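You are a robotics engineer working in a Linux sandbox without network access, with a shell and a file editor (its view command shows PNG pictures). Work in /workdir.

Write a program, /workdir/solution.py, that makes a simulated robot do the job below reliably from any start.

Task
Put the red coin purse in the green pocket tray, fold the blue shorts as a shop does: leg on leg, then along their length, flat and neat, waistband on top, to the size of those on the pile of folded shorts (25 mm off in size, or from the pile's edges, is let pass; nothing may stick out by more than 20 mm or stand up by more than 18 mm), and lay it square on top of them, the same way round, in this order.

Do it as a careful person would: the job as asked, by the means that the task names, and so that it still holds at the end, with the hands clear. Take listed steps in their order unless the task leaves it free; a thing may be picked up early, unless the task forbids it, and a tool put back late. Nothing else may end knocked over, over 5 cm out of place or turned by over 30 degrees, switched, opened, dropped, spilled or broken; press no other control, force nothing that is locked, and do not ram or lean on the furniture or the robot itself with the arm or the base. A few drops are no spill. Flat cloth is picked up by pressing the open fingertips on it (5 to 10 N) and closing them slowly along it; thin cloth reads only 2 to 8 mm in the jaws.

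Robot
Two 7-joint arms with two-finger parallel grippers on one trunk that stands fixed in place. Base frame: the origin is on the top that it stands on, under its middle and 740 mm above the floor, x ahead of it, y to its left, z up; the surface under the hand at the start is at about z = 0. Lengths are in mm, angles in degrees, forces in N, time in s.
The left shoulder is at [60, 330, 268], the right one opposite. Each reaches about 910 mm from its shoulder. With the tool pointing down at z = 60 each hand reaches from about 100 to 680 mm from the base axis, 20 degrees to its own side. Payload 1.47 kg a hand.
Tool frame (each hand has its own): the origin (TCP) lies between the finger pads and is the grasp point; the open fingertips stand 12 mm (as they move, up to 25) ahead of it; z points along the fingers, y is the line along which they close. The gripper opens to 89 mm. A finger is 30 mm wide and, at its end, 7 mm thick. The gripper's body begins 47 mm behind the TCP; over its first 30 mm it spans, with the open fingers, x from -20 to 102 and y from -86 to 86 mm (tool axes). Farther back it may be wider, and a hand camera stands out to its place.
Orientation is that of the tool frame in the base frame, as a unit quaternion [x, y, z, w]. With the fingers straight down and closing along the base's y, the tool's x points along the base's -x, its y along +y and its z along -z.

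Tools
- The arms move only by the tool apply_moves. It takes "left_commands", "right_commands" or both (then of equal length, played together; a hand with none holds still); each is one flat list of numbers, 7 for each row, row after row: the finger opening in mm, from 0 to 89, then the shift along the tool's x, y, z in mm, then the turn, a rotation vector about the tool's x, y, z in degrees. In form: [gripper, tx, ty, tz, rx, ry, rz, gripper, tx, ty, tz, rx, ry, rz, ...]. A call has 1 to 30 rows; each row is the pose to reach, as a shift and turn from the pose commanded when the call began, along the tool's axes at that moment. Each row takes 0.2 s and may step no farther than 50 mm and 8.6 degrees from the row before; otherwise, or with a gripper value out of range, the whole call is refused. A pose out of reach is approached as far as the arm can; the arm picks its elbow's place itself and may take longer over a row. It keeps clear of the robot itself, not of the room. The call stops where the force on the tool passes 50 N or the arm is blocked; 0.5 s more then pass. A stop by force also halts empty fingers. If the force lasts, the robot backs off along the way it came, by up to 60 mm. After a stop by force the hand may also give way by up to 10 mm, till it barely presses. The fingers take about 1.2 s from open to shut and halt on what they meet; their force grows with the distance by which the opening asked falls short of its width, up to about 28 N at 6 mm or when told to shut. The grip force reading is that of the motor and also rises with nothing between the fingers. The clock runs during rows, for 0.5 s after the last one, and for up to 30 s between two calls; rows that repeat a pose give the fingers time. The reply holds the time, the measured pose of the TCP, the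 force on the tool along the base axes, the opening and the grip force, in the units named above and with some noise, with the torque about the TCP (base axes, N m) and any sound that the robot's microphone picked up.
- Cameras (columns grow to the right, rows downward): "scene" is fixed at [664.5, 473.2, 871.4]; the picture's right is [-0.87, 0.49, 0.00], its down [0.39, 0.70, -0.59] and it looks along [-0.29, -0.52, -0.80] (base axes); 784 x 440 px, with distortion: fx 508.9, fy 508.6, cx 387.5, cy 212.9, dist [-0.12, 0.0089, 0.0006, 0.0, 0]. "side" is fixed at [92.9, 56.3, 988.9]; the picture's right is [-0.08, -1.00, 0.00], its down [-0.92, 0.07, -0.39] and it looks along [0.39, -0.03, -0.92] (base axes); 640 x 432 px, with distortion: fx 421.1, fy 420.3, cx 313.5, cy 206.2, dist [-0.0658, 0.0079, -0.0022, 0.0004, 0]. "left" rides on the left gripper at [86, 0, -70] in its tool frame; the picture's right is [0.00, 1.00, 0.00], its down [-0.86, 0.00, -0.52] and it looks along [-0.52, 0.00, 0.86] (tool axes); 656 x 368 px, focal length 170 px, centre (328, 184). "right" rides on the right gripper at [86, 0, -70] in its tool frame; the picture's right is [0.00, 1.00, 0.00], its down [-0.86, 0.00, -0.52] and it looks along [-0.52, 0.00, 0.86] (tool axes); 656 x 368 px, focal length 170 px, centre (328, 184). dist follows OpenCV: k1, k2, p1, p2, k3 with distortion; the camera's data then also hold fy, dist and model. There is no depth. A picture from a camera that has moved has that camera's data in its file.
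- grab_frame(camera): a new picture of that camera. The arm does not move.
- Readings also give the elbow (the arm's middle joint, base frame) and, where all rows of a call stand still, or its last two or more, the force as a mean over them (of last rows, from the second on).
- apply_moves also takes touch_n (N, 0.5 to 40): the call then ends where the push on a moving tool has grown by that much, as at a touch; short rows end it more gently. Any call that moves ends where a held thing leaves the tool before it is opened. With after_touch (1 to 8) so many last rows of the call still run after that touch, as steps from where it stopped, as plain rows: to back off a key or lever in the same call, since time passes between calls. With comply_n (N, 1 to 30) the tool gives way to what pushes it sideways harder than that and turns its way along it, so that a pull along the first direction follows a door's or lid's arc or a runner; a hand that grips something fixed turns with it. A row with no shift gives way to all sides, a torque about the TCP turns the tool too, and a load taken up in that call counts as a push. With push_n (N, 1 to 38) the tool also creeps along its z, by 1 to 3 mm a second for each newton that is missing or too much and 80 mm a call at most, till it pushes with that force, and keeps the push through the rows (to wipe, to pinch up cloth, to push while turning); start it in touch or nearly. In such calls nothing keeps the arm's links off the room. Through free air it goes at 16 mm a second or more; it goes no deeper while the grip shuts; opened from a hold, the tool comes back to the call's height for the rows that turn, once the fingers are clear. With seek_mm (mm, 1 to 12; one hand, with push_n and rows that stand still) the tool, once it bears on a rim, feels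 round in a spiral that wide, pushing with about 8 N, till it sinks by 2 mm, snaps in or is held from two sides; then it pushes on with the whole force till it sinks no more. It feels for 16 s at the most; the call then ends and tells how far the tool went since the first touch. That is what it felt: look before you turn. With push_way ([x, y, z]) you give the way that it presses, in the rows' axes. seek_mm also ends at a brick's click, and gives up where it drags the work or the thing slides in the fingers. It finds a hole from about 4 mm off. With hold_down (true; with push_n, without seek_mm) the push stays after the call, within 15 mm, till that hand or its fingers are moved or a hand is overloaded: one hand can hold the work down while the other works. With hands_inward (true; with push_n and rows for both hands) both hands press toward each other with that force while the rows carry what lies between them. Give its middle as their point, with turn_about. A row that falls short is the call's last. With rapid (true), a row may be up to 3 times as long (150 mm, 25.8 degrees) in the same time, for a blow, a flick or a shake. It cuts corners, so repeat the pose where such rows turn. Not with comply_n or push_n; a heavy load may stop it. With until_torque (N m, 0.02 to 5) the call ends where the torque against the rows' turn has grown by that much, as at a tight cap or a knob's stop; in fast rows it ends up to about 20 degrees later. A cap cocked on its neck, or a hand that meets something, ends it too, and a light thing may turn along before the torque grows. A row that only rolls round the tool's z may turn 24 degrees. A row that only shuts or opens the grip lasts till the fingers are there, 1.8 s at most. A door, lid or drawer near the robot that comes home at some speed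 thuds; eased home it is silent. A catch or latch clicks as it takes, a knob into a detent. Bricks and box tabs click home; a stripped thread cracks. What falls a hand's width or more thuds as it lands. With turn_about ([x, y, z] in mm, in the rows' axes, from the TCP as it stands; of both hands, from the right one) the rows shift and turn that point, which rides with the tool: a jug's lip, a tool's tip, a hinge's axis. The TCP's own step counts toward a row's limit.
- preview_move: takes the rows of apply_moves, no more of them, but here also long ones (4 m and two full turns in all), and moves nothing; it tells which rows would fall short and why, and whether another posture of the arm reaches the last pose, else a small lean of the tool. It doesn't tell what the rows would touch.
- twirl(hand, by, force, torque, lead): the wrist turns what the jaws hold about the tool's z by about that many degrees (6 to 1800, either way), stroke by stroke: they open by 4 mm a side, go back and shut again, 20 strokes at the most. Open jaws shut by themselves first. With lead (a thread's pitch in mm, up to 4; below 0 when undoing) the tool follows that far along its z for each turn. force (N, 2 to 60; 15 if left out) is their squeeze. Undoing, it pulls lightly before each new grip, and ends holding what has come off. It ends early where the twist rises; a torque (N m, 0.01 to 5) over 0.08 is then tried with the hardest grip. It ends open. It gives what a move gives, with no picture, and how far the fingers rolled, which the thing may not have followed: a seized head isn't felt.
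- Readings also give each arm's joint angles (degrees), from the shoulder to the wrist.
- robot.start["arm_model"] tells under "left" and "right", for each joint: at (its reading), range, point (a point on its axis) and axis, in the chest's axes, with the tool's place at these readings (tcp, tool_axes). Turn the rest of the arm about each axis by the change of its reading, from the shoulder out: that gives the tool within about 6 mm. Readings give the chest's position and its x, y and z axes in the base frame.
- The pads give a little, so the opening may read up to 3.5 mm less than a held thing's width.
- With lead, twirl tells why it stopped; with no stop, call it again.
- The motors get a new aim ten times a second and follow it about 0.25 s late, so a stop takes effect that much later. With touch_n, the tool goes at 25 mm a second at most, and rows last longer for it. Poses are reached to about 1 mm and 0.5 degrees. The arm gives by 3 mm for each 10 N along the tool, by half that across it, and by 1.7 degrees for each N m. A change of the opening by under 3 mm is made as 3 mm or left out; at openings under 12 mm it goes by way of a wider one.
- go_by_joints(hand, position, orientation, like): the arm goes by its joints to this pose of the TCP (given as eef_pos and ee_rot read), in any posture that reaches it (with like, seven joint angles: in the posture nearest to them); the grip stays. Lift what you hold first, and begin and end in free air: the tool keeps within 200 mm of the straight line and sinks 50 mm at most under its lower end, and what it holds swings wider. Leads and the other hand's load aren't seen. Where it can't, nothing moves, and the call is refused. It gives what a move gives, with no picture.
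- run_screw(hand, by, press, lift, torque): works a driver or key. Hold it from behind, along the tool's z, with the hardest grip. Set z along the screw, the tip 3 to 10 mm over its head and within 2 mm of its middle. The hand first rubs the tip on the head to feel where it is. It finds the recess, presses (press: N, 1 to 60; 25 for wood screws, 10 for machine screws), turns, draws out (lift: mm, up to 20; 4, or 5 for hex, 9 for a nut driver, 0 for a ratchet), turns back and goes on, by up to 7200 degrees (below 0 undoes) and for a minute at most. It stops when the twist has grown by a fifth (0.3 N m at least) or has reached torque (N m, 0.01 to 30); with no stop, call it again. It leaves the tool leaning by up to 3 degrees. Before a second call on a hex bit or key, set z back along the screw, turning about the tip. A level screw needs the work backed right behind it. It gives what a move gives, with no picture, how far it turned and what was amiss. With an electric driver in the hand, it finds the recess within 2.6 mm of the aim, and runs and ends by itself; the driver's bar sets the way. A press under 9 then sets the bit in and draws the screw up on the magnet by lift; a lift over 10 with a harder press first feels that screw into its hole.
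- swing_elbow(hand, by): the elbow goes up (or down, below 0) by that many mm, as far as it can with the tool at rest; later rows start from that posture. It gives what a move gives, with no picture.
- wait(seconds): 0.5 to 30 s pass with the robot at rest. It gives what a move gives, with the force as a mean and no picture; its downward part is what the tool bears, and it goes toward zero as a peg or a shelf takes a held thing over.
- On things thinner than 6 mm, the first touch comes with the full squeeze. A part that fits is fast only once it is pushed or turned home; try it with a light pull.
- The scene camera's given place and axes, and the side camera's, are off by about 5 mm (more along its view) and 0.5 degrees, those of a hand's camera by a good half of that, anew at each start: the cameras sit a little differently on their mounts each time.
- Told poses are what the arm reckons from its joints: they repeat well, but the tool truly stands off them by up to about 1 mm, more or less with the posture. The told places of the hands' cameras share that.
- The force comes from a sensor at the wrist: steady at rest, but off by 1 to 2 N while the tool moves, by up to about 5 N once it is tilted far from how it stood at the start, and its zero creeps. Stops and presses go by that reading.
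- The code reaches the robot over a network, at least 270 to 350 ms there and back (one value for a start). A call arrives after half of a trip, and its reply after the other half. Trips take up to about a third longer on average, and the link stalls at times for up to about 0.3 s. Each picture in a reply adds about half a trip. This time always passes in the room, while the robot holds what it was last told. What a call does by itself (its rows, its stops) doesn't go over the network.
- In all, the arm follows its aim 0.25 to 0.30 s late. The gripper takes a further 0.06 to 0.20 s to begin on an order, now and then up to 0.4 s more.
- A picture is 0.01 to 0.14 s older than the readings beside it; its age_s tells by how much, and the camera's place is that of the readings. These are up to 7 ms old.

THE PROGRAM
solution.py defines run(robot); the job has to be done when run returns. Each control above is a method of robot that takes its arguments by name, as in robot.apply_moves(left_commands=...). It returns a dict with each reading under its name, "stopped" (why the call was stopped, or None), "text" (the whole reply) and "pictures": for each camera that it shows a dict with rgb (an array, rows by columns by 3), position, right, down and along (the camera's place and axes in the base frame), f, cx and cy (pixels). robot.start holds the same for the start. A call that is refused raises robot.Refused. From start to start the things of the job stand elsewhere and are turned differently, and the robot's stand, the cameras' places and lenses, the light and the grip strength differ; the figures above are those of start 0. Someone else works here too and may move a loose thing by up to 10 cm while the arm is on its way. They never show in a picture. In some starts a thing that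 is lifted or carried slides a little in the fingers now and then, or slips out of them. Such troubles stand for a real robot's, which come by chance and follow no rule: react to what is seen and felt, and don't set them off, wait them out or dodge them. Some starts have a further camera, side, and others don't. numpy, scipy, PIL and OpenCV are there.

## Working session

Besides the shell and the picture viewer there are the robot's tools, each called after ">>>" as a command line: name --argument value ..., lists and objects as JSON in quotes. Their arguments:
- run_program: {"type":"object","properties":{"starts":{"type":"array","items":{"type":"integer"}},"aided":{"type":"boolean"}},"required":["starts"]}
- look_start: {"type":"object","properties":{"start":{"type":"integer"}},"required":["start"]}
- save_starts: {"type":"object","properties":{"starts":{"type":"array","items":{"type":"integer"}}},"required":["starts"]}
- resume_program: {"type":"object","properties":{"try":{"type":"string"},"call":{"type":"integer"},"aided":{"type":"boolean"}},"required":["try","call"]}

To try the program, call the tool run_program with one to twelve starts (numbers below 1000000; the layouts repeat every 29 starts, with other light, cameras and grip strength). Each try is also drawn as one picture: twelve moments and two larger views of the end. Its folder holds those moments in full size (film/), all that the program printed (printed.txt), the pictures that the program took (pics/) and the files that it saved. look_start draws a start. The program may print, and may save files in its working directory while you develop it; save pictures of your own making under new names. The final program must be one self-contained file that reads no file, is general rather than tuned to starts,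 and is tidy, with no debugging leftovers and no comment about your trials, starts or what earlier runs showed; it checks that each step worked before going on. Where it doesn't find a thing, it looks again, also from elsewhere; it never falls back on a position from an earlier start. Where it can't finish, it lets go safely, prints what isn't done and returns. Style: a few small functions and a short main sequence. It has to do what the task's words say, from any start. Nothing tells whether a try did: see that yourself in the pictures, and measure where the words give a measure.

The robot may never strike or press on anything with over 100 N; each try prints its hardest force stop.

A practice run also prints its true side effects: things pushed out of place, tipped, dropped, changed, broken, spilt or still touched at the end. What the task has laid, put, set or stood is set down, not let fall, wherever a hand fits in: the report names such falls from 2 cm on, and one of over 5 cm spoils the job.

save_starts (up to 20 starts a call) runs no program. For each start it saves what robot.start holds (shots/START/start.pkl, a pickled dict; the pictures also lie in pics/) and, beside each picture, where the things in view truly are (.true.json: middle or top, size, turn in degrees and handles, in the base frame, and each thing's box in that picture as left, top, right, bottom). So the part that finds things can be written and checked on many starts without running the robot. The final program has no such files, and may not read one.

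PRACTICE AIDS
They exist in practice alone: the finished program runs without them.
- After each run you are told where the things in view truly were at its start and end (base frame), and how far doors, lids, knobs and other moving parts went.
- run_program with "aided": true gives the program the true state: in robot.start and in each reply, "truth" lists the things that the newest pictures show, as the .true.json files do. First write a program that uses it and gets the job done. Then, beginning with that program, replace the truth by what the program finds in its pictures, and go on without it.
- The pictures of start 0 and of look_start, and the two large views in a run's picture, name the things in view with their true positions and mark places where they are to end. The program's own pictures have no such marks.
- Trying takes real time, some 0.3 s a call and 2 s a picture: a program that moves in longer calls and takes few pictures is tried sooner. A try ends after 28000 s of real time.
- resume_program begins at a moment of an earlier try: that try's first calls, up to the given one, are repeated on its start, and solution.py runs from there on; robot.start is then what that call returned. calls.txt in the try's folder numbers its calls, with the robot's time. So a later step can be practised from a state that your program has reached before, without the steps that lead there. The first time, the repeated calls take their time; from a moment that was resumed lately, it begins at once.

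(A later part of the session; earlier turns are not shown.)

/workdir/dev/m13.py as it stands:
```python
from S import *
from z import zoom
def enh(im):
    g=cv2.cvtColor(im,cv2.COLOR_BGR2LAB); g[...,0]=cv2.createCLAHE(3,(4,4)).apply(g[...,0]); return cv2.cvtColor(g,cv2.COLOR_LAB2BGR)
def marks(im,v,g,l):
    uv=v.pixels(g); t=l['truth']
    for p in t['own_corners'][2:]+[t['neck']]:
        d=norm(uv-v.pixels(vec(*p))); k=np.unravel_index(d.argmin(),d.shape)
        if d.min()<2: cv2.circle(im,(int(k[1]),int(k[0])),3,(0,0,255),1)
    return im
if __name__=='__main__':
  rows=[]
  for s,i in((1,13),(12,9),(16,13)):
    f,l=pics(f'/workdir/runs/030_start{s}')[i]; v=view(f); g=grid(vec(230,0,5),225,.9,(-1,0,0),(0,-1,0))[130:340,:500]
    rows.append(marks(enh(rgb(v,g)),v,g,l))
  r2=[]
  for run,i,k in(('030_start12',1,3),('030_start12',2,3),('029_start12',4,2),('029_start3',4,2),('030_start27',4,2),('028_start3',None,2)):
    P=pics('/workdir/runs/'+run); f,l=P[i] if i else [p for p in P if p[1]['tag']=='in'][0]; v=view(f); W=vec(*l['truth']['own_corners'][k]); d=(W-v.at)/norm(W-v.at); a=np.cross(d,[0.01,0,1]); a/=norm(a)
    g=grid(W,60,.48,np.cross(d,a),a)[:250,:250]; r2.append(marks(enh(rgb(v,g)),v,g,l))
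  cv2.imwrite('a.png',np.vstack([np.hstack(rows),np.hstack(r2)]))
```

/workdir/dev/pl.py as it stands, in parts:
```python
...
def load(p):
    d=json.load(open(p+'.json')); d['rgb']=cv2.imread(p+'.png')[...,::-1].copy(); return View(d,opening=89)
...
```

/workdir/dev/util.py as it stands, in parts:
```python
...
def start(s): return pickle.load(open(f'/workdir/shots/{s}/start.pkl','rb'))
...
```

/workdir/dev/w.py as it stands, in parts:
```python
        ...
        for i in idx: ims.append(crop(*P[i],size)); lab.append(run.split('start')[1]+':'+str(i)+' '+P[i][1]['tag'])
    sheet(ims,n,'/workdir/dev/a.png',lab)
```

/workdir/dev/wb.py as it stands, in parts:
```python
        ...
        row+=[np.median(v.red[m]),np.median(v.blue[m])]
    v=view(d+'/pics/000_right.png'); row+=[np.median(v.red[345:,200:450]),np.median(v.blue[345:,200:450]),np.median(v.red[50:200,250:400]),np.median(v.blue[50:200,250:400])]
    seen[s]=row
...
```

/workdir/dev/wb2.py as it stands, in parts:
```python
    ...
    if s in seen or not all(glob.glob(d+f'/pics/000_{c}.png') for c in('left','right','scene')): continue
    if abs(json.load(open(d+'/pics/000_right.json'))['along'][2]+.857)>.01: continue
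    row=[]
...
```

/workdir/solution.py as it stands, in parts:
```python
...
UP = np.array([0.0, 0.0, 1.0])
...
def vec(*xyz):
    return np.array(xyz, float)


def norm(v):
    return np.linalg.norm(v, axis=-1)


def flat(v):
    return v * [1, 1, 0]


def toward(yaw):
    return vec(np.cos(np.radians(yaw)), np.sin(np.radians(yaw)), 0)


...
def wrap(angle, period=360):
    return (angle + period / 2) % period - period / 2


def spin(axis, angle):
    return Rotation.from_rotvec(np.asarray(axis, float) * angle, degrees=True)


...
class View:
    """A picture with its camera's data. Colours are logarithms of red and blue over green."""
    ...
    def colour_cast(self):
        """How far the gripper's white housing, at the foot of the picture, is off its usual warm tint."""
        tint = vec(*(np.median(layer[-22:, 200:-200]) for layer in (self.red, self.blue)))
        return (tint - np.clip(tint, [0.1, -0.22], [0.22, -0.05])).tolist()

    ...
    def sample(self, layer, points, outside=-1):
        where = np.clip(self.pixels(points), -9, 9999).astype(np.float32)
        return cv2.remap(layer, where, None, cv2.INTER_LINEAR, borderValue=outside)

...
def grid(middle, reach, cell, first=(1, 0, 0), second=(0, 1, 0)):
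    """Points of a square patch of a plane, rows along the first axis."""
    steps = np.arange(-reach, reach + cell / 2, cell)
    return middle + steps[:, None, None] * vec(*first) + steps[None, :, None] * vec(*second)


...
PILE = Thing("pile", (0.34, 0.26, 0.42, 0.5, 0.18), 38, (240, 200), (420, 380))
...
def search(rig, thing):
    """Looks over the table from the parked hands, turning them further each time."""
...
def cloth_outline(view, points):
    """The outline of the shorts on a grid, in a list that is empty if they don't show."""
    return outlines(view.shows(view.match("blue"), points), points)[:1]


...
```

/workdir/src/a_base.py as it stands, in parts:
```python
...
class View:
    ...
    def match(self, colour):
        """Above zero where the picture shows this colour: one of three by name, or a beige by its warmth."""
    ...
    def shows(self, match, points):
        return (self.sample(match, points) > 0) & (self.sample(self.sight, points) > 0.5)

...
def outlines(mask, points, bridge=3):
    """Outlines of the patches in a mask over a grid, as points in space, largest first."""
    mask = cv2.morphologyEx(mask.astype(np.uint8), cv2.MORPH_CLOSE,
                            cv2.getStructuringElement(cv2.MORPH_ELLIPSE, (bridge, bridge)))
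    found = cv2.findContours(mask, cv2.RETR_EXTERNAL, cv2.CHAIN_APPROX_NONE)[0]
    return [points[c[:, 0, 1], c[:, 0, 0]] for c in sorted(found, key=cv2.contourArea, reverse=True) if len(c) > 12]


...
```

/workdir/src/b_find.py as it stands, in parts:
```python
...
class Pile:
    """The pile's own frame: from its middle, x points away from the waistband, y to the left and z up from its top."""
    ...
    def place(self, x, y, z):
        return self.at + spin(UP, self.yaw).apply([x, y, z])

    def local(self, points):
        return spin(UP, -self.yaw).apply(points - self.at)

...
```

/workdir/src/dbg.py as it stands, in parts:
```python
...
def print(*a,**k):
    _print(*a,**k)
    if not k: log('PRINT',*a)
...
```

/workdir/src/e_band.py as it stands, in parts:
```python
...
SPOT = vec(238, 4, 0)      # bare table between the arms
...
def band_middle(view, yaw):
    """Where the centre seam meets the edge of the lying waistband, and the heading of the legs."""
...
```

>>> run_program --starts '[201,202,203,204,205,206,207,208,209,210,211,212]'

```text
start 201: the program ran to its end; ended at 307 s after 130 calls; force stops 0; side effects: none; picture: runs/157_start201/film.png
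truly, at the start (base frame, mm): red coin purse middle [279.0, -361.0, 10.0], turned 72.0 degrees; din dish top [468.0, -261.0, 4.0], turned 103.0 degrees; blue shorts middle [97.0, -579.0, 34.0], its own corners (two of the hem, then the upper outer ends) [[80.0, -623.0, 1.0], [210.0, -631.0, 1.0], [223.0, -528.0, 5.0], [80.0, -483.0, 2.0]], the middle of its top edge [174.0, -569.0, 1.0], 18% lying open; folded beige shorts middle [502.0, -516.0, 30.0], turned -1.0 degrees; folded grey shorts middle [515.0, -536.0, 14.0], turned -3.0 degrees; green pocket tray middle [468.0, -261.0, 11.0], turned 103.0 degrees; linen board middle [506.0, -519.0, 3.0], turned -2.0 degrees
truly, at the end (base frame, mm): red coin purse middle [468.0, -262.0, 14.0], turned 13.0 degrees; din dish top [468.0, -261.0, 4.0], turned 103.0 degrees; blue shorts middle [482.0, -59.0, 17.0], its own corners (two of the hem, then the upper outer ends) [[585.0, 73.0, 10.0], [647.0, -16.0, 2.0], [544.0, 39.0, 31.0], [533.0, 18.0, 21.0]], the middle of its top edge [384.0, 65.0, 6.0], 31% lying open; folded beige shorts middle [502.0, -516.0, 30.0], turned -1.0 degrees
Not done: fold the shorts and lay them on the pile (a hand could not reach its place).

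start 202: the program ran to its end; ended at 350 s after 120 calls; force stops 0; side effects: none; picture: runs/157_start202/film.png
truly, at the start (base frame, mm): red coin purse middle [322.0, -272.0, 10.0], turned 104.0 degrees; din dish top [475.0, -46.0, 4.0], turned 158.0 degrees; blue shorts middle [401.0, -558.0, 34.0], its own corners (two of the hem, then the upper outer ends) [[426.0, -597.0, 1.0], [511.0, -500.0, 1.0], [437.0, -426.0, 6.0], [314.0, -513.0, 2.0]], the middle of its top edge [440.0, -490.0, 1.0], 18% lying open; green pocket tray middle [475.0, -46.0, 11.0], turned 158.0 degrees; folded beige shorts middle [636.0, -254.0, 30.0], turned 47.0 degrees; folded grey shorts middle [659.0, -257.0, 14.0], turned 44.0 degrees; linen board middle [641.0, -253.0, 3.0], turned 46.0 degrees
truly, at the end (base frame, mm): red coin purse middle [475.0, -40.0, 14.0], turned 68.0 degrees; din dish top [475.0, -46.0, 4.0], turned 158.0 degrees; blue shorts middle [636.0, -271.0, 47.0], its own corners (two of the hem, then the upper outer ends) [[669.0, -115.0, 45.0], [720.0, -158.0, 40.0], [571.0, -135.0, 56.0], [569.0, -122.0, 36.0]], the middle of its top edge [440.0, -256.0, 42.0], 31% lying open

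start 203: the program ran to its end; ended at 334 s after 120 calls; force stops 0; side effects: none; picture: runs/157_start203/film.png
truly, at the start (base frame, mm): red coin purse middle [443.0, -11.0, 10.0], turned 171.0 degrees; din dish top [364.0, 203.0, 4.0], turned 165.0 degrees; blue shorts middle [676.0, -215.0, 34.0], its own corners (two of the hem, then the upper outer ends) [[723.0, -214.0, 1.0], [683.0, -90.0, 1.0], [582.0, -116.0, 5.0], [592.0, -266.0, 2.0]], the middle of its top edge [638.0, -146.0, 1.0], 18% lying open; green pocket tray middle [364.0, 203.0, 11.0], turned 165.0 degrees; folded beige shorts middle [619.0, 225.0, 30.0], turned 91.0 degrees; folded grey shorts middle [638.0, 239.0, 14.0], turned 88.0 degrees; linen board middle [621.0, 229.0, 3.0], turned 90.0 degrees
truly, at the end (base frame, mm): red coin purse middle [366.0, 207.0, 14.0], turned -104.0 degrees; din dish top [364.0, 203.0, 4.0], turned 165.0 degrees; blue shorts middle [621.0, 199.0, 50.0], its own corners (two of the hem, then the upper outer ends) [[532.0, 329.0, 40.0], [612.0, 398.0, 27.0], [483.0, 252.0, 55.0], [508.0, 253.0, 45.0]], the middle of its top edge [475.0, 78.0, 41.0], 33% lying open
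Not done: fold the shorts and lay them on the pile (the shorts' edges are off those of the pile).

start 204: the program ran to its end; ended at 353 s after 122 calls; force stops 0; side effects: none; picture: runs/157_start204/film.png
truly, at the start (base frame, mm): red coin purse middle [208.0, -128.0, 10.0], turned 142.0 degrees; din dish top [370.0, 121.0, 4.0], turned 149.0 degrees; blue shorts middle [295.0, -381.0, 34.0], its own corners (two of the hem, then the upper outer ends) [[320.0, -421.0, 1.0], [405.0, -323.0, 1.0], [331.0, -250.0, 6.0], [208.0, -336.0, 2.0]], the middle of its top edge [334.0, -313.0, 1.0], 18% lying open; folded beige shorts middle [517.0, -83.0, 30.0], turned 44.0 degrees; folded grey shorts middle [539.0, -88.0, 14.0], turned 41.0 degrees; linen board middle [522.0, -82.0, 3.0], turned 43.0 degrees; green pocket tray middle [370.0, 121.0, 11.0], turned 149.0 degrees
truly, at the end (base frame, mm): red coin purse middle [372.0, 122.0, 14.0], turned 59.0 degrees; din dish top [370.0, 121.0, 4.0], turned 149.0 degrees; blue shorts middle [513.0, -94.0, 47.0], its own corners (two of the hem, then the upper outer ends) [[585.0, 72.0, 40.0], [595.0, 10.0, 40.0], [445.0, 41.0, 56.0], [432.0, 45.0, 34.0]], the middle of its top edge [312.0, -82.0, 51.0], 33% lying open

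start 205: the program ran to its end; ended at 365 s after 132 calls; force stops 0; side effects: none; picture: runs/157_start205/film.png
truly, at the start (base frame, mm): red coin purse middle [323.0, -221.0, 10.0], turned 144.0 degrees; din dish top [438.0, 50.0, 4.0], turned 126.0 degrees; blue shorts middle [325.0, -497.0, 34.0], its own corners (two of the hem, then the upper outer ends) [[351.0, -536.0, 1.0], [434.0, -436.0, 1.0], [357.0, -365.0, 5.0], [237.0, -455.0, 2.0]], the middle of its top edge [362.0, -428.0, 1.0], 18% lying open; folded beige shorts middle [599.0, -144.0, 30.0], turned 50.0 degrees; green pocket tray middle [438.0, 50.0, 11.0], turned 126.0 degrees; folded grey shorts middle [620.0, -147.0, 14.0], turned 48.0 degrees; linen board middle [604.0, -142.0, 3.0], turned 49.0 degrees
truly, at the end (base frame, mm): red coin purse middle [437.0, 52.0, 14.0], turned -145.0 degrees; din dish top [438.0, 50.0, 4.0], turned 126.0 degrees; blue shorts middle [594.0, -153.0, 49.0], its own corners (two of the hem, then the upper outer ends) [[638.0, 5.0, 36.0], [698.0, -15.0, 39.0], [508.0, -32.0, 54.0], [542.0, -31.0, 53.0]], the middle of its top edge [415.0, -154.0, 44.0], 32% lying open

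start 206: the program ran to its end; ended at 350 s after 120 calls; force stops 0; side effects: none; picture: runs/157_start206/film.png
truly, at the start (base frame, mm): red coin purse middle [383.0, -444.0, 10.0], turned 132.0 degrees; din dish top [454.0, -200.0, 4.0], turned 131.0 degrees; blue shorts middle [416.0, -709.0, 34.0], its own corners (two of the hem, then the upper outer ends) [[444.0, -746.0, 1.0], [520.0, -640.0, 1.0], [440.0, -575.0, 5.0], [325.0, -671.0, 2.0]], the middle of its top edge [448.0, -638.0, 1.0], 18% lying open; folded beige shorts middle [655.0, -358.0, 30.0], turned 43.0 degrees; green pocket tray middle [454.0, -200.0, 11.0], turned 131.0 degrees; folded grey shorts middle [677.0, -365.0, 14.0], turned 41.0 degrees; linen board middle [660.0, -357.0, 3.0], turned 42.0 degrees
truly, at the end (base frame, mm): red coin purse middle [454.0, -200.0, 14.0], turned -139.0 degrees; din dish top [454.0, -200.0, 4.0], turned 131.0 degrees; blue shorts middle [649.0, -370.0, 48.0], its own corners (two of the hem, then the upper outer ends) [[693.0, -199.0, 22.0], [755.0, -246.0, 39.0], [565.0, -238.0, 50.0], [580.0, -238.0, 36.0]], the middle of its top edge [449.0, -371.0, 46.0], 34% lying open

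start 207: the program ran to its end; ended at 355 s after 120 calls; force stops 0; side effects: none; picture: runs/157_start207/film.png
truly, at the start (base frame, mm): red coin purse middle [362.0, -324.0, 10.0], turned 133.0 degrees; din dish top [521.0, -79.0, 4.0], turned 148.0 degrees; blue shorts middle [415.0, -639.0, 34.0], its own corners (two of the hem, then the upper outer ends) [[443.0, -676.0, 1.0], [520.0, -571.0, 1.0], [440.0, -505.0, 5.0], [324.0, -600.0, 2.0]], the middle of its top edge [448.0, -568.0, 1.0], 18% lying open; green pocket tray middle [521.0, -79.0, 11.0], turned 148.0 degrees
truly, at the end (base frame, mm): red coin purse middle [522.0, -79.0, 14.0], turned 57.0 degrees; din dish top [521.0, -78.0, 4.0], turned 148.0 degrees; blue shorts middle [662.0, -301.0, 47.0], its own corners (two of the hem, then the upper outer ends) [[683.0, -137.0, 40.0], [759.0, -164.0, 38.0], [577.0, -174.0, 52.0], [584.0, -175.0, 39.0]], the middle of its top edge [464.0, -316.0, 45.0], 33% lying open

start 208: the program ran to its end; ended at 371 s after 132 calls; force stops 0; side effects: none; picture: runs/157_start208/film.png
truly, at the start (base frame, mm): red coin purse middle [447.0, 10.0, 10.0], turned -150.0 degrees; din dish top [370.0, 157.0, 4.0], turned -170.0 degrees; blue shorts middle [639.0, -218.0, 34.0], its own corners (two of the hem, then the upper outer ends) [[682.0, -237.0, 1.0], [698.0, -108.0, 1.0], [595.0, -89.0, 5.0], [542.0, -229.0, 2.0]], the middle of its top edge [634.0, -140.0, 1.0], 18% lying open; green pocket tray middle [370.0, 157.0, 11.0], turned -170.0 degrees; folded beige shorts middle [619.0, 233.0, 30.0], turned 90.0 degrees; folded grey shorts middle [638.0, 247.0, 14.0], turned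 88.0 degrees; linen board middle [621.0, 237.0, 3.0], turned 89.0 degrees
truly, at the end (base frame, mm): red coin purse middle [370.0, 156.0, 14.0], turned -80.0 degrees; din dish top [370.0, 157.0, 4.0], turned -170.0 degrees; blue shorts middle [621.0, 177.0, 48.0], its own corners (two of the hem, then the upper outer ends) [[515.0, 249.0, 39.0], [591.0, 351.0, 40.0], [475.0, 247.0, 45.0], [515.0, 258.0, 51.0]], the middle of its top edge [472.0, 78.0, 37.0], 32% lying open
Not done: fold the shorts and lay them on the pile (the shorts' edges are off those of the pile).

start 209: the program ran to its end; ended at 351 s after 120 calls; force stops 0; side effects: none; picture: runs/157_start209/film.png
truly, at the start (base frame, mm): red coin purse middle [308.0, -361.0, 10.0], turned 161.0 degrees; din dish top [374.0, -154.0, 4.0], turned 164.0 degrees; blue shorts middle [297.0, -616.0, 34.0], its own corners (two of the hem, then the upper outer ends) [[309.0, -661.0, 1.0], [420.0, -594.0, 1.0], [371.0, -502.0, 5.0], [228.0, -547.0, 2.0]], the middle of its top edge [355.0, -563.0, 1.0], 18% lying open; green pocket tray middle [374.0, -154.0, 11.0], turned 164.0 degrees; folded beige shorts middle [582.0, -308.0, 30.0], turned 47.0 degrees; linen board middle [586.0, -307.0, 3.0], turned 46.0 degrees; folded grey shorts middle [605.0, -311.0, 14.0], turned 44.0 degrees
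truly, at the end (base frame, mm): red coin purse middle [375.0, -155.0, 14.0], turned -105.0 degrees; din dish top [374.0, -154.0, 4.0], turned 164.0 degrees; blue shorts middle [578.0, -328.0, 47.0], its own corners (two of the hem, then the upper outer ends) [[650.0, -157.0, 44.0], [669.0, -199.0, 40.0], [505.0, -195.0, 53.0], [501.0, -191.0, 38.0]], the middle of its top edge [377.0, -324.0, 45.0], 32% lying open; folded beige shorts middle [582.0, -308.0, 30.0], turned 47.0 degrees

start 210: the program ran to its end; ended at 339 s after 120 calls; force stops 0; side effects: none; picture: runs/157_start210/film.png
truly, at the start (base frame, mm): red coin purse middle [340.0, -341.0, 10.0], turned 115.0 degrees; din dish top [422.0, -88.0, 4.0], turned 152.0 degrees; blue shorts middle [347.0, -622.0, 34.0], its own corners (two of the hem, then the upper outer ends) [[373.0, -660.0, 1.0], [454.0, -559.0, 1.0], [377.0, -489.0, 5.0], [258.0, -581.0, 2.0]], the middle of its top edge [383.0, -552.0, 1.0], 18% lying open; green pocket tray middle [422.0, -88.0, 11.0], turned 152.0 degrees; folded beige shorts middle [586.0, -278.0, 30.0], turned 45.0 degrees; folded grey shorts middle [609.0, -282.0, 14.0], turned 42.0 degrees; linen board middle [591.0, -276.0, 3.0], turned 44.0 degrees
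truly, at the end (base frame, mm): red coin purse middle [424.0, -87.0, 14.0], turned 62.0 degrees; din dish top [421.0, -87.0, 4.0], turned 152.0 degrees; blue shorts middle [582.0, -297.0, 47.0], its own corners (two of the hem, then the upper outer ends) [[641.0, -139.0, 51.0], [682.0, -175.0, 40.0], [520.0, -157.0, 51.0], [508.0, -152.0, 35.0]], the middle of its top edge [381.0, -278.0, 48.0], 32% lying open

start 211: the program ran to its end; ended at 348 s after 128 calls; force stops 0; side effects: none; picture: runs/157_start211/film.png
truly, at the start (base frame, mm): red coin purse middle [338.0, -187.0, 10.0], turned 138.0 degrees; din dish top [415.0, -25.0, 4.0], turned 104.0 degrees; blue shorts middle [322.0, -496.0, 34.0], its own corners (two of the hem, then the upper outer ends) [[337.0, -541.0, 1.0], [442.0, -464.0, 1.0], [386.0, -377.0, 5.0], [247.0, -432.0, 2.0]], the middle of its top edge [375.0, -439.0, 1.0], 18% lying open; green pocket tray middle [415.0, -25.0, 11.0], turned 104.0 degrees; folded beige shorts middle [635.0, -178.0, 30.0], turned 45.0 degrees; folded grey shorts middle [659.0, -182.0, 14.0], turned 42.0 degrees; linen board middle [640.0, -177.0, 3.0], turned 44.0 degrees
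truly, at the end (base frame, mm): red coin purse middle [414.0, -24.0, 14.0], turned -166.0 degrees; din dish top [415.0, -25.0, 4.0], turned 104.0 degrees; blue shorts middle [615.0, -177.0, 49.0], its own corners (two of the hem, then the upper outer ends) [[627.0, -36.0, 10.0], [729.0, -70.0, 40.0], [579.0, -61.0, 63.0], [569.0, -86.0, 45.0]], the middle of its top edge [445.0, -175.0, 44.0], 34% lying open

start 212: the program ran to its end; ended at 359 s after 131 calls; force stops 0; side effects: none; picture: runs/157_start212/film.png
truly, at the start (base frame, mm): red coin purse middle [280.0, -371.0, 10.0], turned 152.0 degrees; din dish top [370.0, -146.0, 4.0], turned 143.0 degrees; blue shorts middle [264.0, -629.0, 34.0], its own corners (two of the hem, then the upper outer ends) [[294.0, -665.0, 1.0], [364.0, -555.0, 1.0], [279.0, -494.0, 5.0], [171.0, -597.0, 2.0]], the middle of its top edge [292.0, -556.0, 1.0], 18% lying open; green pocket tray middle [370.0, -146.0, 11.0], turned 143.0 degrees
truly, at the end (base frame, mm): red coin purse middle [370.0, -148.0, 14.0], turned -126.0 degrees; din dish top [370.0, -146.0, 4.0], turned 143.0 degrees; blue shorts middle [547.0, -346.0, 47.0], its own corners (two of the hem, then the upper outer ends) [[608.0, -180.0, 42.0], [625.0, -227.0, 40.0], [482.0, -208.0, 53.0], [472.0, -199.0, 41.0]], the middle of its top edge [349.0, -330.0, 48.0], 32% lying open; folded beige shorts middle [551.0, -324.0, 30.0], turned 44.0 degrees
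```

```bash
cd /workdir/dev; cat en2.py; ls ../runs/157_start203/pics | tail -12; ls ../runs/157_start203/film; cat ../runs/157_start203/pics/$(ls ../runs/157_start203/pics | grep json | tail -1); tail -22 ../runs/157_start201/calls.txt | cut -c1-200; ls ../shots | tr '\n' ' '; ls ../shots/0 ../shots/0/pics
```

```text
# en2.py N cols which globs : top views in the pile's frame (which: first/last/all)
import sys,re
from m13 import *
ims=[]; N=int(sys.argv[1])
for d in [d for g in sys.argv[4:] for d in sorted(glob.glob(f'/workdir/runs/{g}'))]:
    t=open(d+'/log.txt').read(); m=re.search(r'^PILE (.*)$',t,re.M)
    if not m: continue
    q=[float(x) for x in re.findall(r'-?\d+\.?\d*',m[1])]; P,A=vec(*q[:3]),q[3]
    L=[(f,l) for f,l in pics(d) if l['tag']=='top']
    for f,l in {'first':L[:1],'last':L[-1:],'all':L}[sys.argv[3]]:
        v=view(f); g=grid(P+12*UP,205,410/N,-toward(A),-toward(A+90))[:N,:N]
        im=enh(rgb(v,g)); k=N/410; cv2.rectangle(im,(int((205-161)*k),int((205-139)*k)),(int((205+155)*k),int((205+139)*k)),(0,255,255),1)
        ims.append(cv2.putText(im.copy(),d.split('start')[1]+' '+str(l['truth'] and l['truth']['top_z']),(2,14),0,.45,(0,255,255),1))
sheet(ims,int(sys.argv[2]),'a.png')
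067_left.json
067_left.png
069_left.json
069_left.png
085_right.json
085_right.png
109_right.json
109_right.png
125_left.json
125_left.png
149_left.json
149_left.png
00_0s.png
01_23s.png
02_50s.png
03_67s.png
04_89s.png
05_109s.png
06_132s.png
07_161s.png
08_194s.png
09_236s.png
10_283s.png
11_334s.png
{"position": [619.1, 223.6, 366.7], "right": [-0.1867, -0.9824, -0.0009], "down": [-0.9731, 0.1848, 0.1376], "along": [-0.135, 0.0266, -0.9905], "f": 170.0, "cx": 328.0, "cy": 184.0, "age_s": 0.049}109 238.6 s apply_moves
110 239.8 s apply_moves
111 243.7 s wait
112 247.2 s apply_moves
113 254.7 s apply_moves
114 257.5 s apply_moves
115 262.5 s apply_moves
116 265.3 s apply_moves
117 268.2 s apply_moves
118 271.5 s apply_moves
119 273.3 s swing_elbow
120 275.1 s swing_elbow
121 277.9 s wait
122 278.3 s grab_frame
123 281.3 s apply_moves
124 286.2 s apply_moves
125 288.9 s swing_elbow
126 290.0 s swing_elbow
127 294.0 s apply_moves
128 296.8 s apply_moves
129 300.4 s go_by_joints
130 306.8 s go_by_joints
0 1 10 11 12 13 14 15 16 17 18 19 2 20 21 22 23 24 25 26 27 28 3 4 5 6 7 8 9 ../shots/0:
pics
start.pkl

../shots/0/pics:
000_left.json
000_left.png
000_left.true.json
000_right.json
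000_right.png
000_right.true.json
000_scene.json
000_scene.png
000_scene.true.json
000_side.json
000_side.png
000_side.true.json
```

```bash
cd /workdir/dev; cat > un.py <<'E'
# un.py N cols which globs : top views of unaided runs in the true pile frame
import sys,glob,json,re,cv2,numpy as np
sys.path.insert(0,'/workdir'); sys.dont_write_bytecode=True
from solution import *
def truepile(k):
    for f in glob.glob(f'/workdir/shots/{k}/pics/*.true.json'):
        j=json.load(open(f)); j=j if isinstance(j,list) else j.get('things',j.get('truth'))
        for t in j:
            if t['name']=='folded beige shorts': return vec(*t['centre'][:2],38),wrap(t['yaw']-90)
    for d in sorted(glob.glob('/workdir/runs/1*_start*'))[::-1]:
        m=re.search(r'start(\d+)$',d)
        try: p=m and int(m[1])%29==k and re.search(r'^PILE (.*)$',open(d+'/log.txt').read(),re.M)
        except OSError: continue
        if p: q=[float(x) for x in re.findall(r'-?\d+\.?\d*',p[1])]; return vec(*q[:3])+4*toward(q[3]+90),q[3]
N=int(sys.argv[1]); ims=[]
for d in [d for g in sys.argv[4:] for d in sorted(glob.glob(f'/workdir/runs/{g}'))]:
    s=int(re.search(r'start(\d+)',d)[1]); P,A=truepile(s%29); L=[]
    for f in sorted(glob.glob(d+'/pics/*[tt].json')):
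        j=json.load(open(f))
        if int(f.split('/')[-1][:3])>100 and j['along'][2]<-0.8 and norm(flat(vec(*j['position'])-P))<200 and j['position'][2]<400: L.append((f,j))
    for f,j in {'first':L[:1],'last':L[-1:],'all':L[-2:]}[sys.argv[3]]:
        v=View(dict(j,rgb=cv2.imread(f[:-4]+'png')[...,::-1].copy())); h=f.split('_')[-1][:-5]
        v0=View(dict(json.load(open(d+f'/pics/000_{h}.json')),rgb=cv2.imread(d+f'/pics/000_{h}.png')[...,::-1].copy()))
        v=View(dict(j,rgb=v.rgb),v0.colour_cast(),89)
        g=grid(P+12*UP,205,410/N,-toward(A),-toward(A+90))[:N,:N]; im=v.sample(v.rgb,g,0); k=N/410
        o=cloth_outline(v,grid(P+12*UP,300,1))
        if o: o=spin(UP,-A).apply(o[0]-P); print(s,o.min(0)[:2].round(),o.max(0)[:2].round(),np.ptp(o,axis=0)[:2].round())
        cv2.rectangle(im,(int((205-158)*k),int((205-139)*k)),(int((205+158)*k),int((205+139)*k)),(255,255,0),1)
        ims.append(cv2.putText(im.copy(),str(s),(2,14),0,.45,(255,255,0),1))
c=int(sys.argv[2]); ims+=[ims[0]*0]*(-len(ims)%c)
cv2.imwrite('/workdir/dev/a.png',np.vstack([np.hstack(ims[i:i+c]) for i in range(0,len(ims),c)])[...,::-1])
E
python3 un.py 250 6 all '157_*'
```

```text
202 [-142. -152.] [147. 153.] [290. 305.]
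202 [-141. -148.] [150. 152.] [291. 300.]
203 [-142. -186.] [142. 183.] [284. 369.]
203 [-140. -185.] [147. 182.] [286. 367.]
204 [-157. -153.] [135. 165.] [291. 318.]
204 [-156. -150.] [138. 161.] [293. 311.]
205 [-148. -150.] [142. 173.] [290. 323.]
205 [-145. -148.] [143. 173.] [288. 321.]
206 [-148. -163.] [140. 168.] [289. 332.]
206 [-150. -162.] [142. 169.] [292. 331.]
207 [-141. -160.] [133. 176.] [275. 336.]
207 [-138. -160.] [138. 170.] [276. 329.]
208 [-150. -203.] [135. 123.] [285. 326.]
208 [-149. -198.] [139. 127.] [288. 325.]
209 [-138. -159.] [143. 154.] [281. 312.]
209 [-135. -158.] [145. 155.] [280. 312.]
210 [-144. -163.] [146. 157.] [290. 320.]
210 [-142. -155.] [151. 158.] [293. 313.]
211 [-168. -165.] [116. 168.] [284. 334.]
211 [-161. -160.] [135. 165.] [296. 325.]
212 [-144. -154.] [139. 157.] [283. 310.]
212 [-143. -152.] [142. 156.] [285. 308.]
```

View /workdir/dev/a.png

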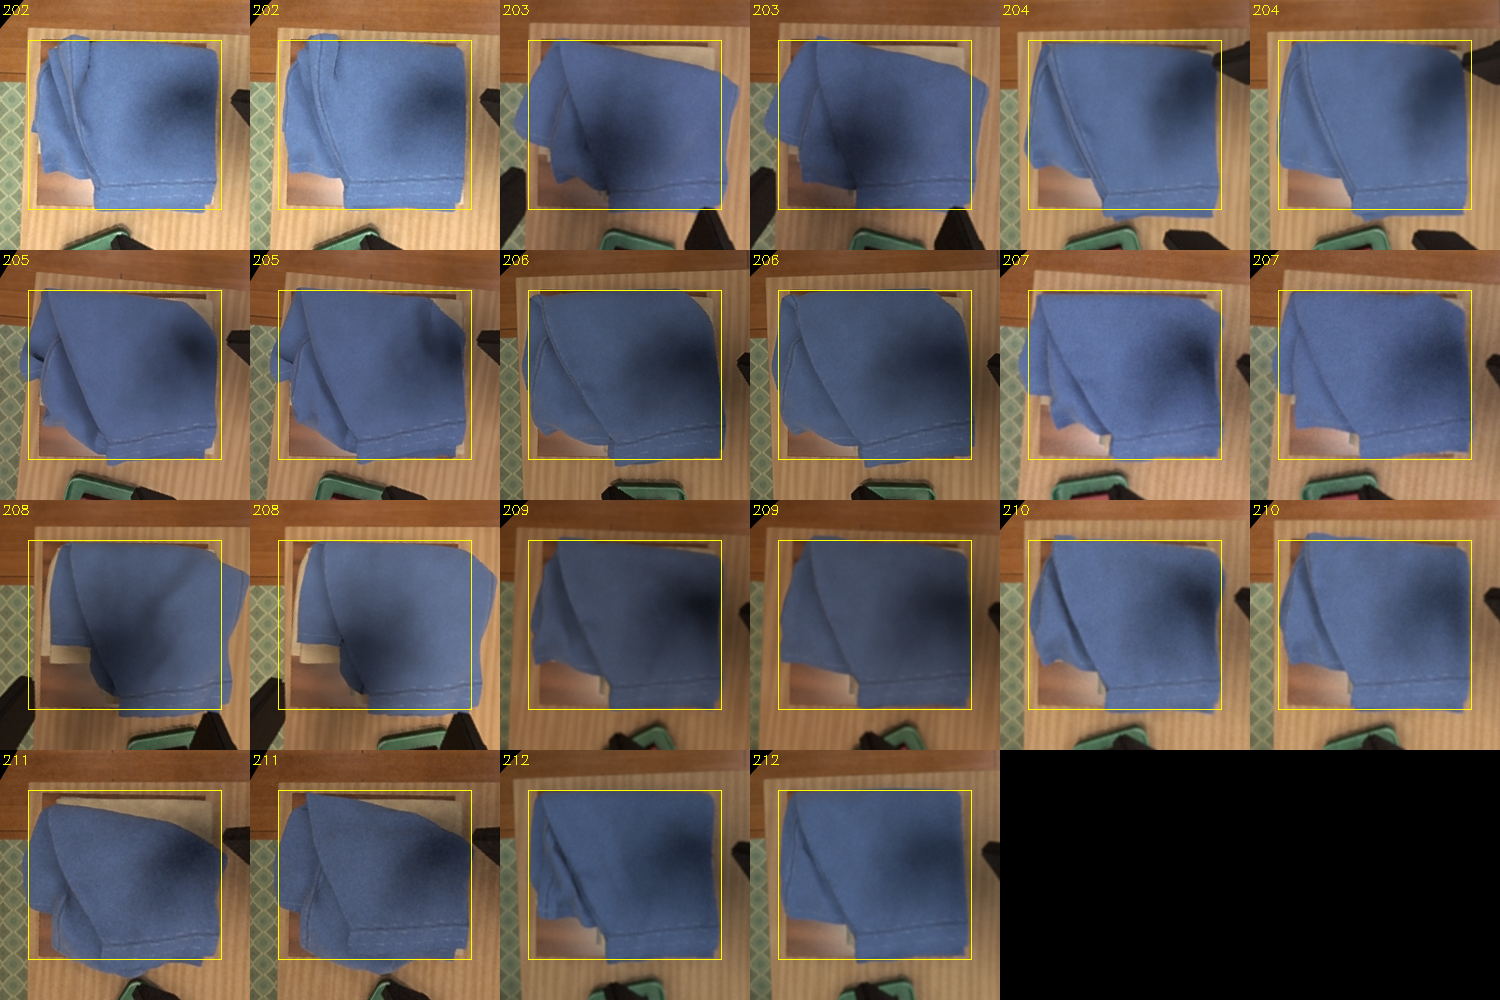

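```bash
cd /workdir/runs; for d in $(ls -d 1[0-9][0-9]_start* ); do s=$(echo $d | sed 's/.*start\([0-9]*\).*/\1/'); k=$((s%29)); if [[ " 0 5 14 18 23 " == *" $k "* ]] && [ -f $d/log.txt ]; then echo "== $d $(grep -E '^(BAND|WTOOL|ASK|HANG|TURN|SEEN)' $d/log.txt | cut -c1-130 | tr '\n' ' ')"; fi; done; for d in 150_start{176,191,187}; do echo "== $d $(grep -E '^(BAND|WTOOL|ASK|HANG|TURN|SEEN)' $d/log.txt | cut -c1-130 | tr '\n' ' ')"; done
cd /workdir/dev; cat > hv.py <<'E'
import sys,glob,json,cv2,numpy as np
ims=[]
for s in sys.argv[1:]:
    d=glob.glob(f'/workdir/runs/{s}')[0]; F=[f for f in sorted(glob.glob(d+'/pics/*_right.png')) if 75<int(f.split('/')[-1][:3])]
    J=[json.load(open(f[:-3]+'json')) for f in F]
    i=[i for i,j in enumerate(J) if 230<j['position'][2]<290 and abs(j['position'][0]-305)<25][0]
    ims.append(np.hstack([cv2.putText(cv2.resize(cv2.imread(f),(492,276)),s[-3:],(2,14),0,.5,(0,255,255),1) for f in F[i:i+2]]+[cv2.resize(cv2.imread(sorted(glob.glob(d+'/film/*'))[8]),(492,276))]))
cv2.imwrite('a.png',np.vstack(ims))
E
python3 hv.py 157_start203 157_start208 157_start211 157_start209
```

```text
== 102_start29 
== 102_start34 BAND [214, 14, 0] 4.56 [[11, 193, 9], [-3, -171, 22], [-2, 7, 2]] WTOOL 73 [[-21, -2, -9], [-17, 7, 28], [162, -4, -39]] 5.5 HANG [[-107, 41, 18], [-36, 159, 40], [-113, 154, 462], [-76, 161, 457], [-153, 1, 512]] box [-113, -61] [-23, 187] top 554.0 TURN [[-99, 46, 12], [-19, 167, -9], [66, 36, 250], [103, 38, 242], [51, -144, 253]] box [-89, -159] [138, 177] top 296.0 
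== 108_start58 BAND [219, 21, 0] 5.33 [[13, 178, 12], [-11, -179, 14], [0, -1, 2]] WTOOL 73 [[-9, -2, -20], [-23, -3, -8], [168, -1, -38]] 5.7 HANG [[-74, 141, 34], [-10, 179, 53], [-112, 143, 464], [-107, 161, 462], [-143, -1, 510]] box [-143, -78] [0, 202] top 552.0 TURN [[-75, 145, 3], [-10, 172, -18], [54, 26, 258], [63, 42, 262], [52, -145, 264]] box [-82, -155] [137, 150] top 305.0 
== 124_start87 BAND [223, -22, 0] -0.77 [[3, 195, 11], [-6, -186, 12], [0, 7, 2]] WTOOL 90 [[-22, -3, -1], [-14, 7, -36], [160, -9, -26]] 5.6 HANG [[-48, 190, 69], [-6, 148, 42], [-97, 161, 465], [-127, 142, 456], [-125, 3, 515]] box [-132, -47] [15, 217] top 555.0 TURN [[-31, 174, -8], [5, 143, 3], [74, 39, 262], [38, 30, 253], [65, -138, 268]] box [-81, -151] [117, 189] top 308.0 
== 132_start116 BAND [222, 16, 0] -4.94 [[0, 191, 4], [-9, -183, 14], [1, 1, 2]] WTOOL 78 [[-20, -2, -4], [-25, 0, -9], [166, -4, -32]] 5.7 HANG [[-63, 143, 40], [-15, 159, 41], [-99, 157, 467], [-103, 161, 462], [-133, -3, 517]] box [-133, -49] [-6, 188] top 556.0 TURN [[-59, 145, 7], [-11, 160, 1], [71, 36, 265], [67, 41, 263], [59, -148, 268]] box [-88, -158] [146, 156] top 308.0 SEEN [-142, -154] [145, 166] 
== 132_start121 BAND [204, 22, 0] -1.97 [[3, 191, 9], [-12, -182, 18], [-5, 1, 2]] WTOOL 80 [[-19, -2, -17], [-22, 0, -5], [166, -3, -38]] 6.4 HANG [[-72, 116, 30], [-14, 158, 44], [-115, 151, 460], [-100, 161, 459], [-143, -2, 511]] box [-143, -91] [-17, 191] top 552.0 TURN [[-64, 129, 11], [-5, 157, 11], [55, 37, 259], [72, 42, 260], [51, -148, 263]] box [-72, -155] [144, 140] top 305.0 SEEN [-147, -154] [131, 174] 
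== 132_start130 BAND [222, 1, 0] -1.24 [[6, 193, 10], [-14, -181, 17], [-4, 4, 2]] WTOOL 78 [[-18, -3, -7], [-23, -1, -16], [168, -3, -35]] 6.8 HANG [[-68, 137, 45], [-7, 144, 45], [-99, 155, 472], [-104, 159, 468], [-133, -5, 524]] box [-133, -63] [-1, 176] top 562.0 TURN [[-61, 138, 13], [-5, 148, 2], [68, 31, 268], [64, 36, 268], [60, -152, 273]] box [-84, -160] [149, 145] top 311.0 SEEN [-144, -156] [149, 161] 
== 133_start116 
== 134_start116 
== 135_start116 
== 137_start116 WTOOL 1 [[-20, -2, -6], [-25, 0, -9], [135, -5, -79]] 5.7 ASK 25.97 HANG [[-210, 143, 45], [-162, 156, 46], [-247, 156, 471], [-251, 160, 467], [-281, -5, 521]] box [-281, -49] [-152, 184] top 560.0 TURN [[-204, 112, -34], [-160, 113, -33], [-149, 21, 266], [-152, 27, 264], [-201, -155, 273]] box [-209, -155] [-36, 124] top 313 
== 138_start159 BAND [214, -23, 0] -3.39 [[2, 193, 9], [-13, -184, 17], [-1, 5, 2]] WTOOL 78 [[-21, -2, 2], [-22, 0, -21], [163, -9, -33]] 5.3 ASK 4.85 HANG [[-51, 173, 46], [-10, 136, 39], [-97, 160, 462], [-116, 155, 459], [-137, 1, 513]] box [-115, -71] [2, 204] top 552.0 TURN [[-47, 169, -2], [-1, 121, 2], [75, 40, 259], [55, 40, 258], [54, -145, 268]] box [-93, -156] [140, 170] top 306.0 SEEN [-143, -159] [142, 174] SEEN [-143, -155] [142, 174] 
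== 150_start174 BAND [214, 14, 0] -6.53 [[-5, 191, 11], [-16, -180, 17], [-7, 3, 2]] WTOOL 79 [[-13, -2, 29], [-22, 0, -5], [161, -12, -33]] 7.6 ASK 0.12 HANG [[-70, 115, 47], [-25, 184, 62], [-70, 156, 476], [-100, 156, 468], [-144, -3, 522]] box [-147, -82] [-20, 208] top 560.0 TURN [[-58, 113, 16], [8, 178, -17], [106, 32, 263], [76, 41, 262], [56, -147, 277]] box [-31, -156] [152, 191] top 315.0 SEEN [-151, -179] [147, 171] SEEN [-143, -178] [152, 170] 
== 156_start174 BAND [231, 3, 0] -0.18 [[0, 194, 11], [-17, -180, 17], [-6, 5, 2]] WTOOL 84 [[-18, -2, 5], [-10, 2, -6], [163, -5, -38]] 5.9 ASK -7.24 HANG [[-79, 96, 42], [-27, 111, 38], [-94, 155, 472], [-99, 144, 472], [-148, 1, 521]] box [-134, -83] [-13, 155] top 565.0 TURN [[-68, 102, 13], [-19, 101, 6], [82, 37, 264], [74, 30, 262], [55, -142, 274]] box [-100, -167] [154, 105] top 315.0 SEEN [-141, -183] [140, 127] SEEN [-142, -179] [141, 131] 
== 156_start197 BAND [215, -5, 0] -5.53 [[2, 191, 7], [-16, -186, 15], [-5, 4, 2]] WTOOL 99 [[-6, 0, 11], [-9, 15, 31], [168, 4, -37]] 4.8 ASK -40.0 HANG [[-110, 31, 16], [-36, 82, 23], [-80, 150, 469], [-70, 149, 456], [-149, -7, 515]] box [-113, -95] [-2, 150] top 562.0 TURN [[-107, 69, 6], [-33, 119, 2], [91, 33, 261], [98, 33, 247], [54, -140, 265]] box [-132, -155] [147, 137] top 311.0 SEEN [-142, -192] [140, 139] SEEN [-140, -184] [140, 140] 
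== 150_start176 BAND [203, 52, 0] 5.15 [[-4, 188, 6], [4, -180, 9], [-2, -7, 2]] WTOOL 102 [[-20, -3, 6], [-26, 6, 10], [152, 3, -35]] 6.7 ASK -9.45 HANG [[-74, 119, 25], [-21, 109, 32], [-93, 160, 470], [-86, 169, 462], [-136, 8, 513]] box [-87, -83] [-5, 167] top 558.0 TURN [[-73, 131, 10], [-21, 112, 2], [70, 41, 261], [83, 54, 257], [64, -129, 266]] box [-87, -143] [148, 134] top 309.0 SEEN [-134, -163] [136, 146] SEEN [-130, -157] [139, 147] 
== 150_start191 BAND [221, -23, 0] -0.11 [[13, 198, 8], [-7, -169, 18], [-4, 6, 2]] WTOOL 81 [[-27, -3, 1], [-23, 11, 10], [158, -9, -33]] 7.3 ASK -9.52 HANG [[-82, 106, 38], [-15, 120, 36], [-95, 163, 468], [-78, 159, 462], [-136, -4, 523]] box [-116, -93] [-2, 163] top 561.0 TURN [[-80, 108, 12], [-16, 115, 3], [69, 46, 263], [86, 51, 252], [60, -140, 276]] box [-98, -147] [152, 108] top 314.0 SEEN [-142, -162] [136, 151] SEEN [-139, -152] [140, 152] 
== 150_start187 BAND [218, 45, 0] -3.13 [[-3, 192, 6], [0, -188, 15], [0, 1, 2]] WTOOL 78 [[-20, -2, -2], [-21, 2, 0], [167, -4, -33]] 5.5 ASK -12.87 HANG [[-83, 125, 34], [-21, 166, 47], [-104, 149, 471], [-101, 152, 467], [-130, -4, 522]] box [-83, -95] [-7, 192] top 560.0 TURN [[-66, 139, 16], [-13, 169, -14], [64, 55, 253], [67, 57, 250], [64, -132, 274]] box [-82, -139] [147, 149] top 312.0 SEEN [-141, -150] [139, 164] SEEN [-136, -147] [144, 163] 
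```

View /workdir/dev/a.png

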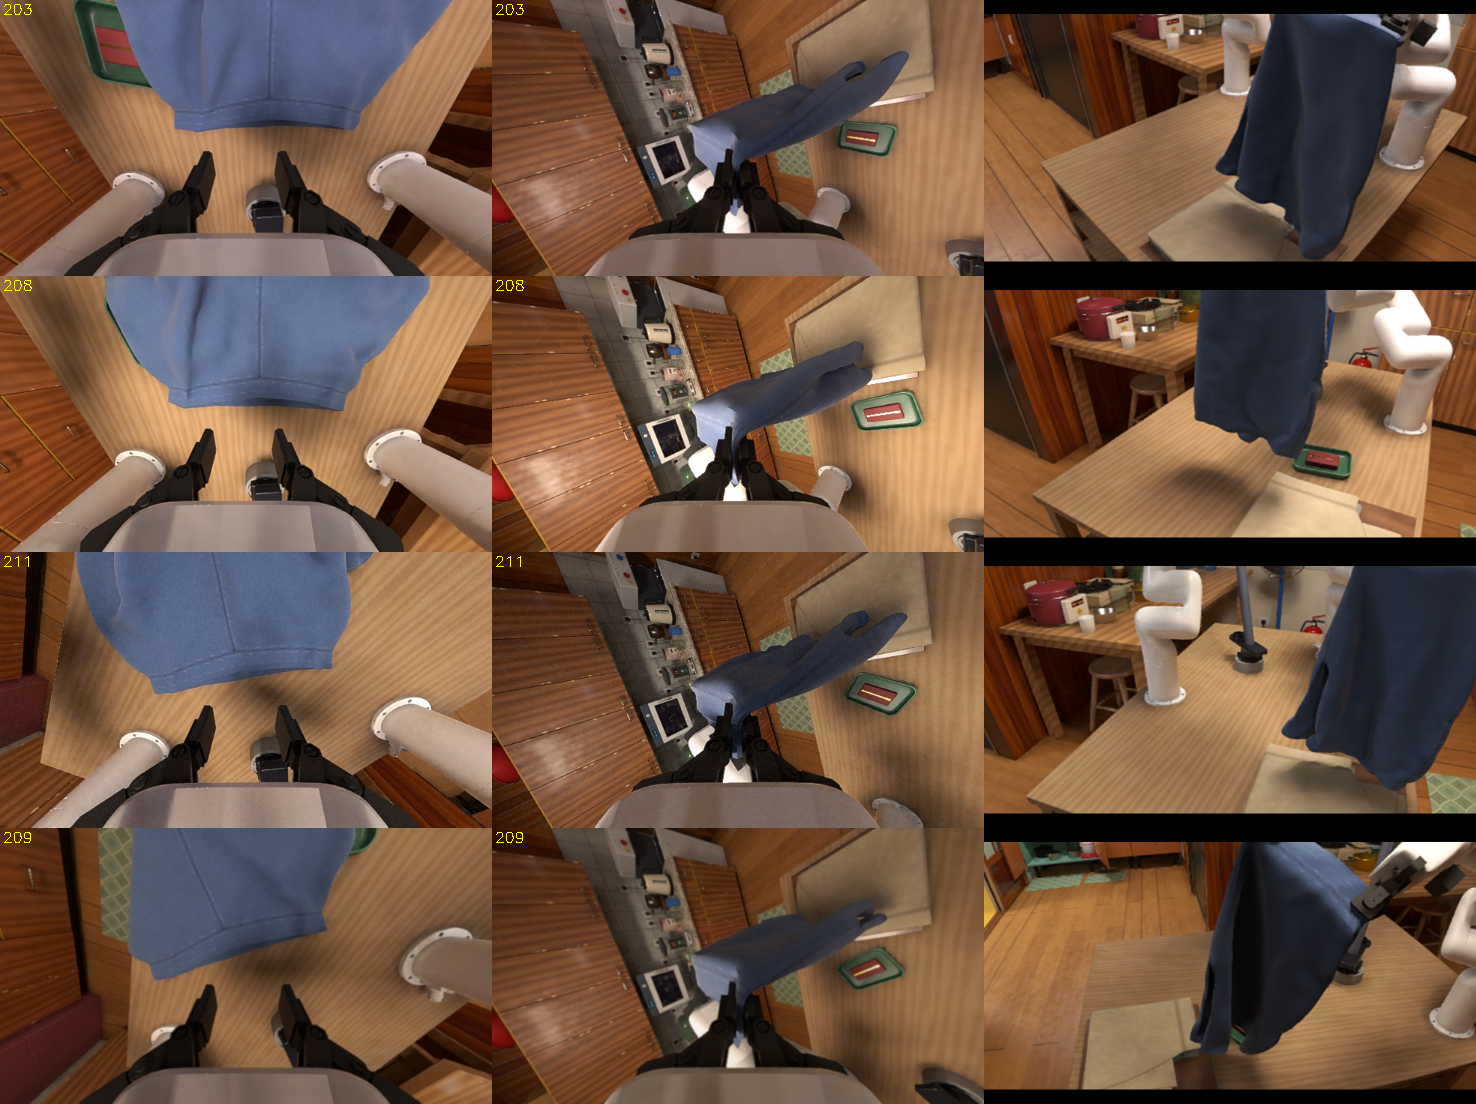

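```bash
cd /workdir/dev; cat > ak.py <<'E'
import sys,glob,json,re,cv2,numpy as np
sys.argv=[sys.argv[0]]+sys.argv[1:]
src=open('un.py').read().split('N=int')[0]; exec(src)
ims=[]
for d in [d for g in sys.argv[1:] for d in sorted(glob.glob(f'/workdir/runs/{g}'))]:
    s=int(re.search(r'start(\d+)',d)[1]); P,A=truepile(s%29)
    pile=Pile.__new__(Pile); pile.at,pile.yaw,pile.size=P-4*toward(A+90),A,vec(272,302,0)
    F=[f for f in sorted(glob.glob(d+'/pics/*_right.png')) if 60<int(f.split('/')[-1][:3])]
    J=[json.load(open(f[:-3]+'json')) for f in F]
    v0=View(dict(json.load(open(d+f'/pics/000_right.json')),rgb=cv2.imread(d+f'/pics/000_right.png')[...,::-1].copy()))
    V=lambda i,o:View(dict(J[i],rgb=cv2.imread(F[i])[...,::-1].copy()),v0.colour_cast(),o)
    try:
        i=[i for i,j in enumerate(J) if 230<j['position'][2]<290 and abs(j['position'][0]-305)<25 and abs(j['position'][1])<60][0]
        k=[k for k,j in enumerate(J) if k>i and j['position'][2]>500][0]
    except IndexError: continue
    v=V(k,6); spots=grid(pile.place(-30,-70,100),100,2); legs=outlines(v.shows(v.match('blue')+.06,spots),spots)
    if not legs: continue
    ask=pile.local(legs[0])[:,1].min()+.27*302
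    b=V(i,60); 
    try: m,y=band_middle(b,0)
    except Trouble: m,y=SPOT,0
    print(d[14:],round(ask),m.round(),round(y,1))
    a=b.sample(b.rgb,grid(m+130*toward(y)+8*UP,250,2,-toward(y),-toward(y+90)),0)[40:210,:250]
    a=np.clip((a.astype(float).mean(2,keepdims=True)/np.median(a[60:120,90:160].mean(2))-.55)*330,0,255).repeat(3,2).astype(np.uint8)
    h=v.sample(v.rgb,grid(pile.place(-30,20,100),190,1.52,-toward(A),-toward(A+90)),0)[60:200,:250].copy()
    ims.append(cv2.putText(np.vstack([a,h]),d[14:].replace('_start',':')+' %d'%ask,(2,14),0,.45,(255,255,0),1))
c=6; ims+=[ims[0]*0]*(-len(ims)%c)
cv2.imwrite('/workdir/dev/a.png',np.vstack([np.hstack(ims[i:i+c]) for i in range(0,len(ims),c)])[...,::-1])
E
python3 ak.py '157_*' '150_*' 132_start116 132_start121 132_start130
```

```text
157_start202 14 [222.  57.   0.] -3.9
157_start203 -32 [219. -14.   0.] -2.7
157_start204 4 [225.  15.   0.] 3.9
157_start205 -22 [182.  39.   0.] 0.3
157_start206 -12 [232.  23.   0.] -12.5
157_start207 -9 [228.  70.   0.] -6.8
157_start208 22 [214.   9.   0.] -6.2
157_start209 -2 [229.  61.   0.] -5.9
157_start210 0 [234.  35.   0.] -5.8
157_start211 -28 [221.  45.   0.] 1.7
157_start212 -9 [226.  28.   0.] -10.3
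150_start119 -11 [230.  24.   0.] -12.2
150_start166 0 [225.  40.   0.] -11.8
150_start170 -27 [228.  57.   0.] -12.9
150_start174 -6 [214.  14.   0.] -6.5
150_start176 -9 [203.  52.   0.] 5.1
150_start178 -10 [224.  67.   0.] -3.8
150_start180 4 [237.  43.   0.] -11.3
150_start182 6 [223.  66.   0.] -1.0
150_start187 -13 [218.  45.   0.] -3.2
150_start191 -7 [221. -23.   0.] -0.1
132_start116 26 [222.  16.   0.] -4.9
132_start121 -14 [204.  22.   0.] -2.0
132_start130 16 [222.   1.   0.] -1.2
```

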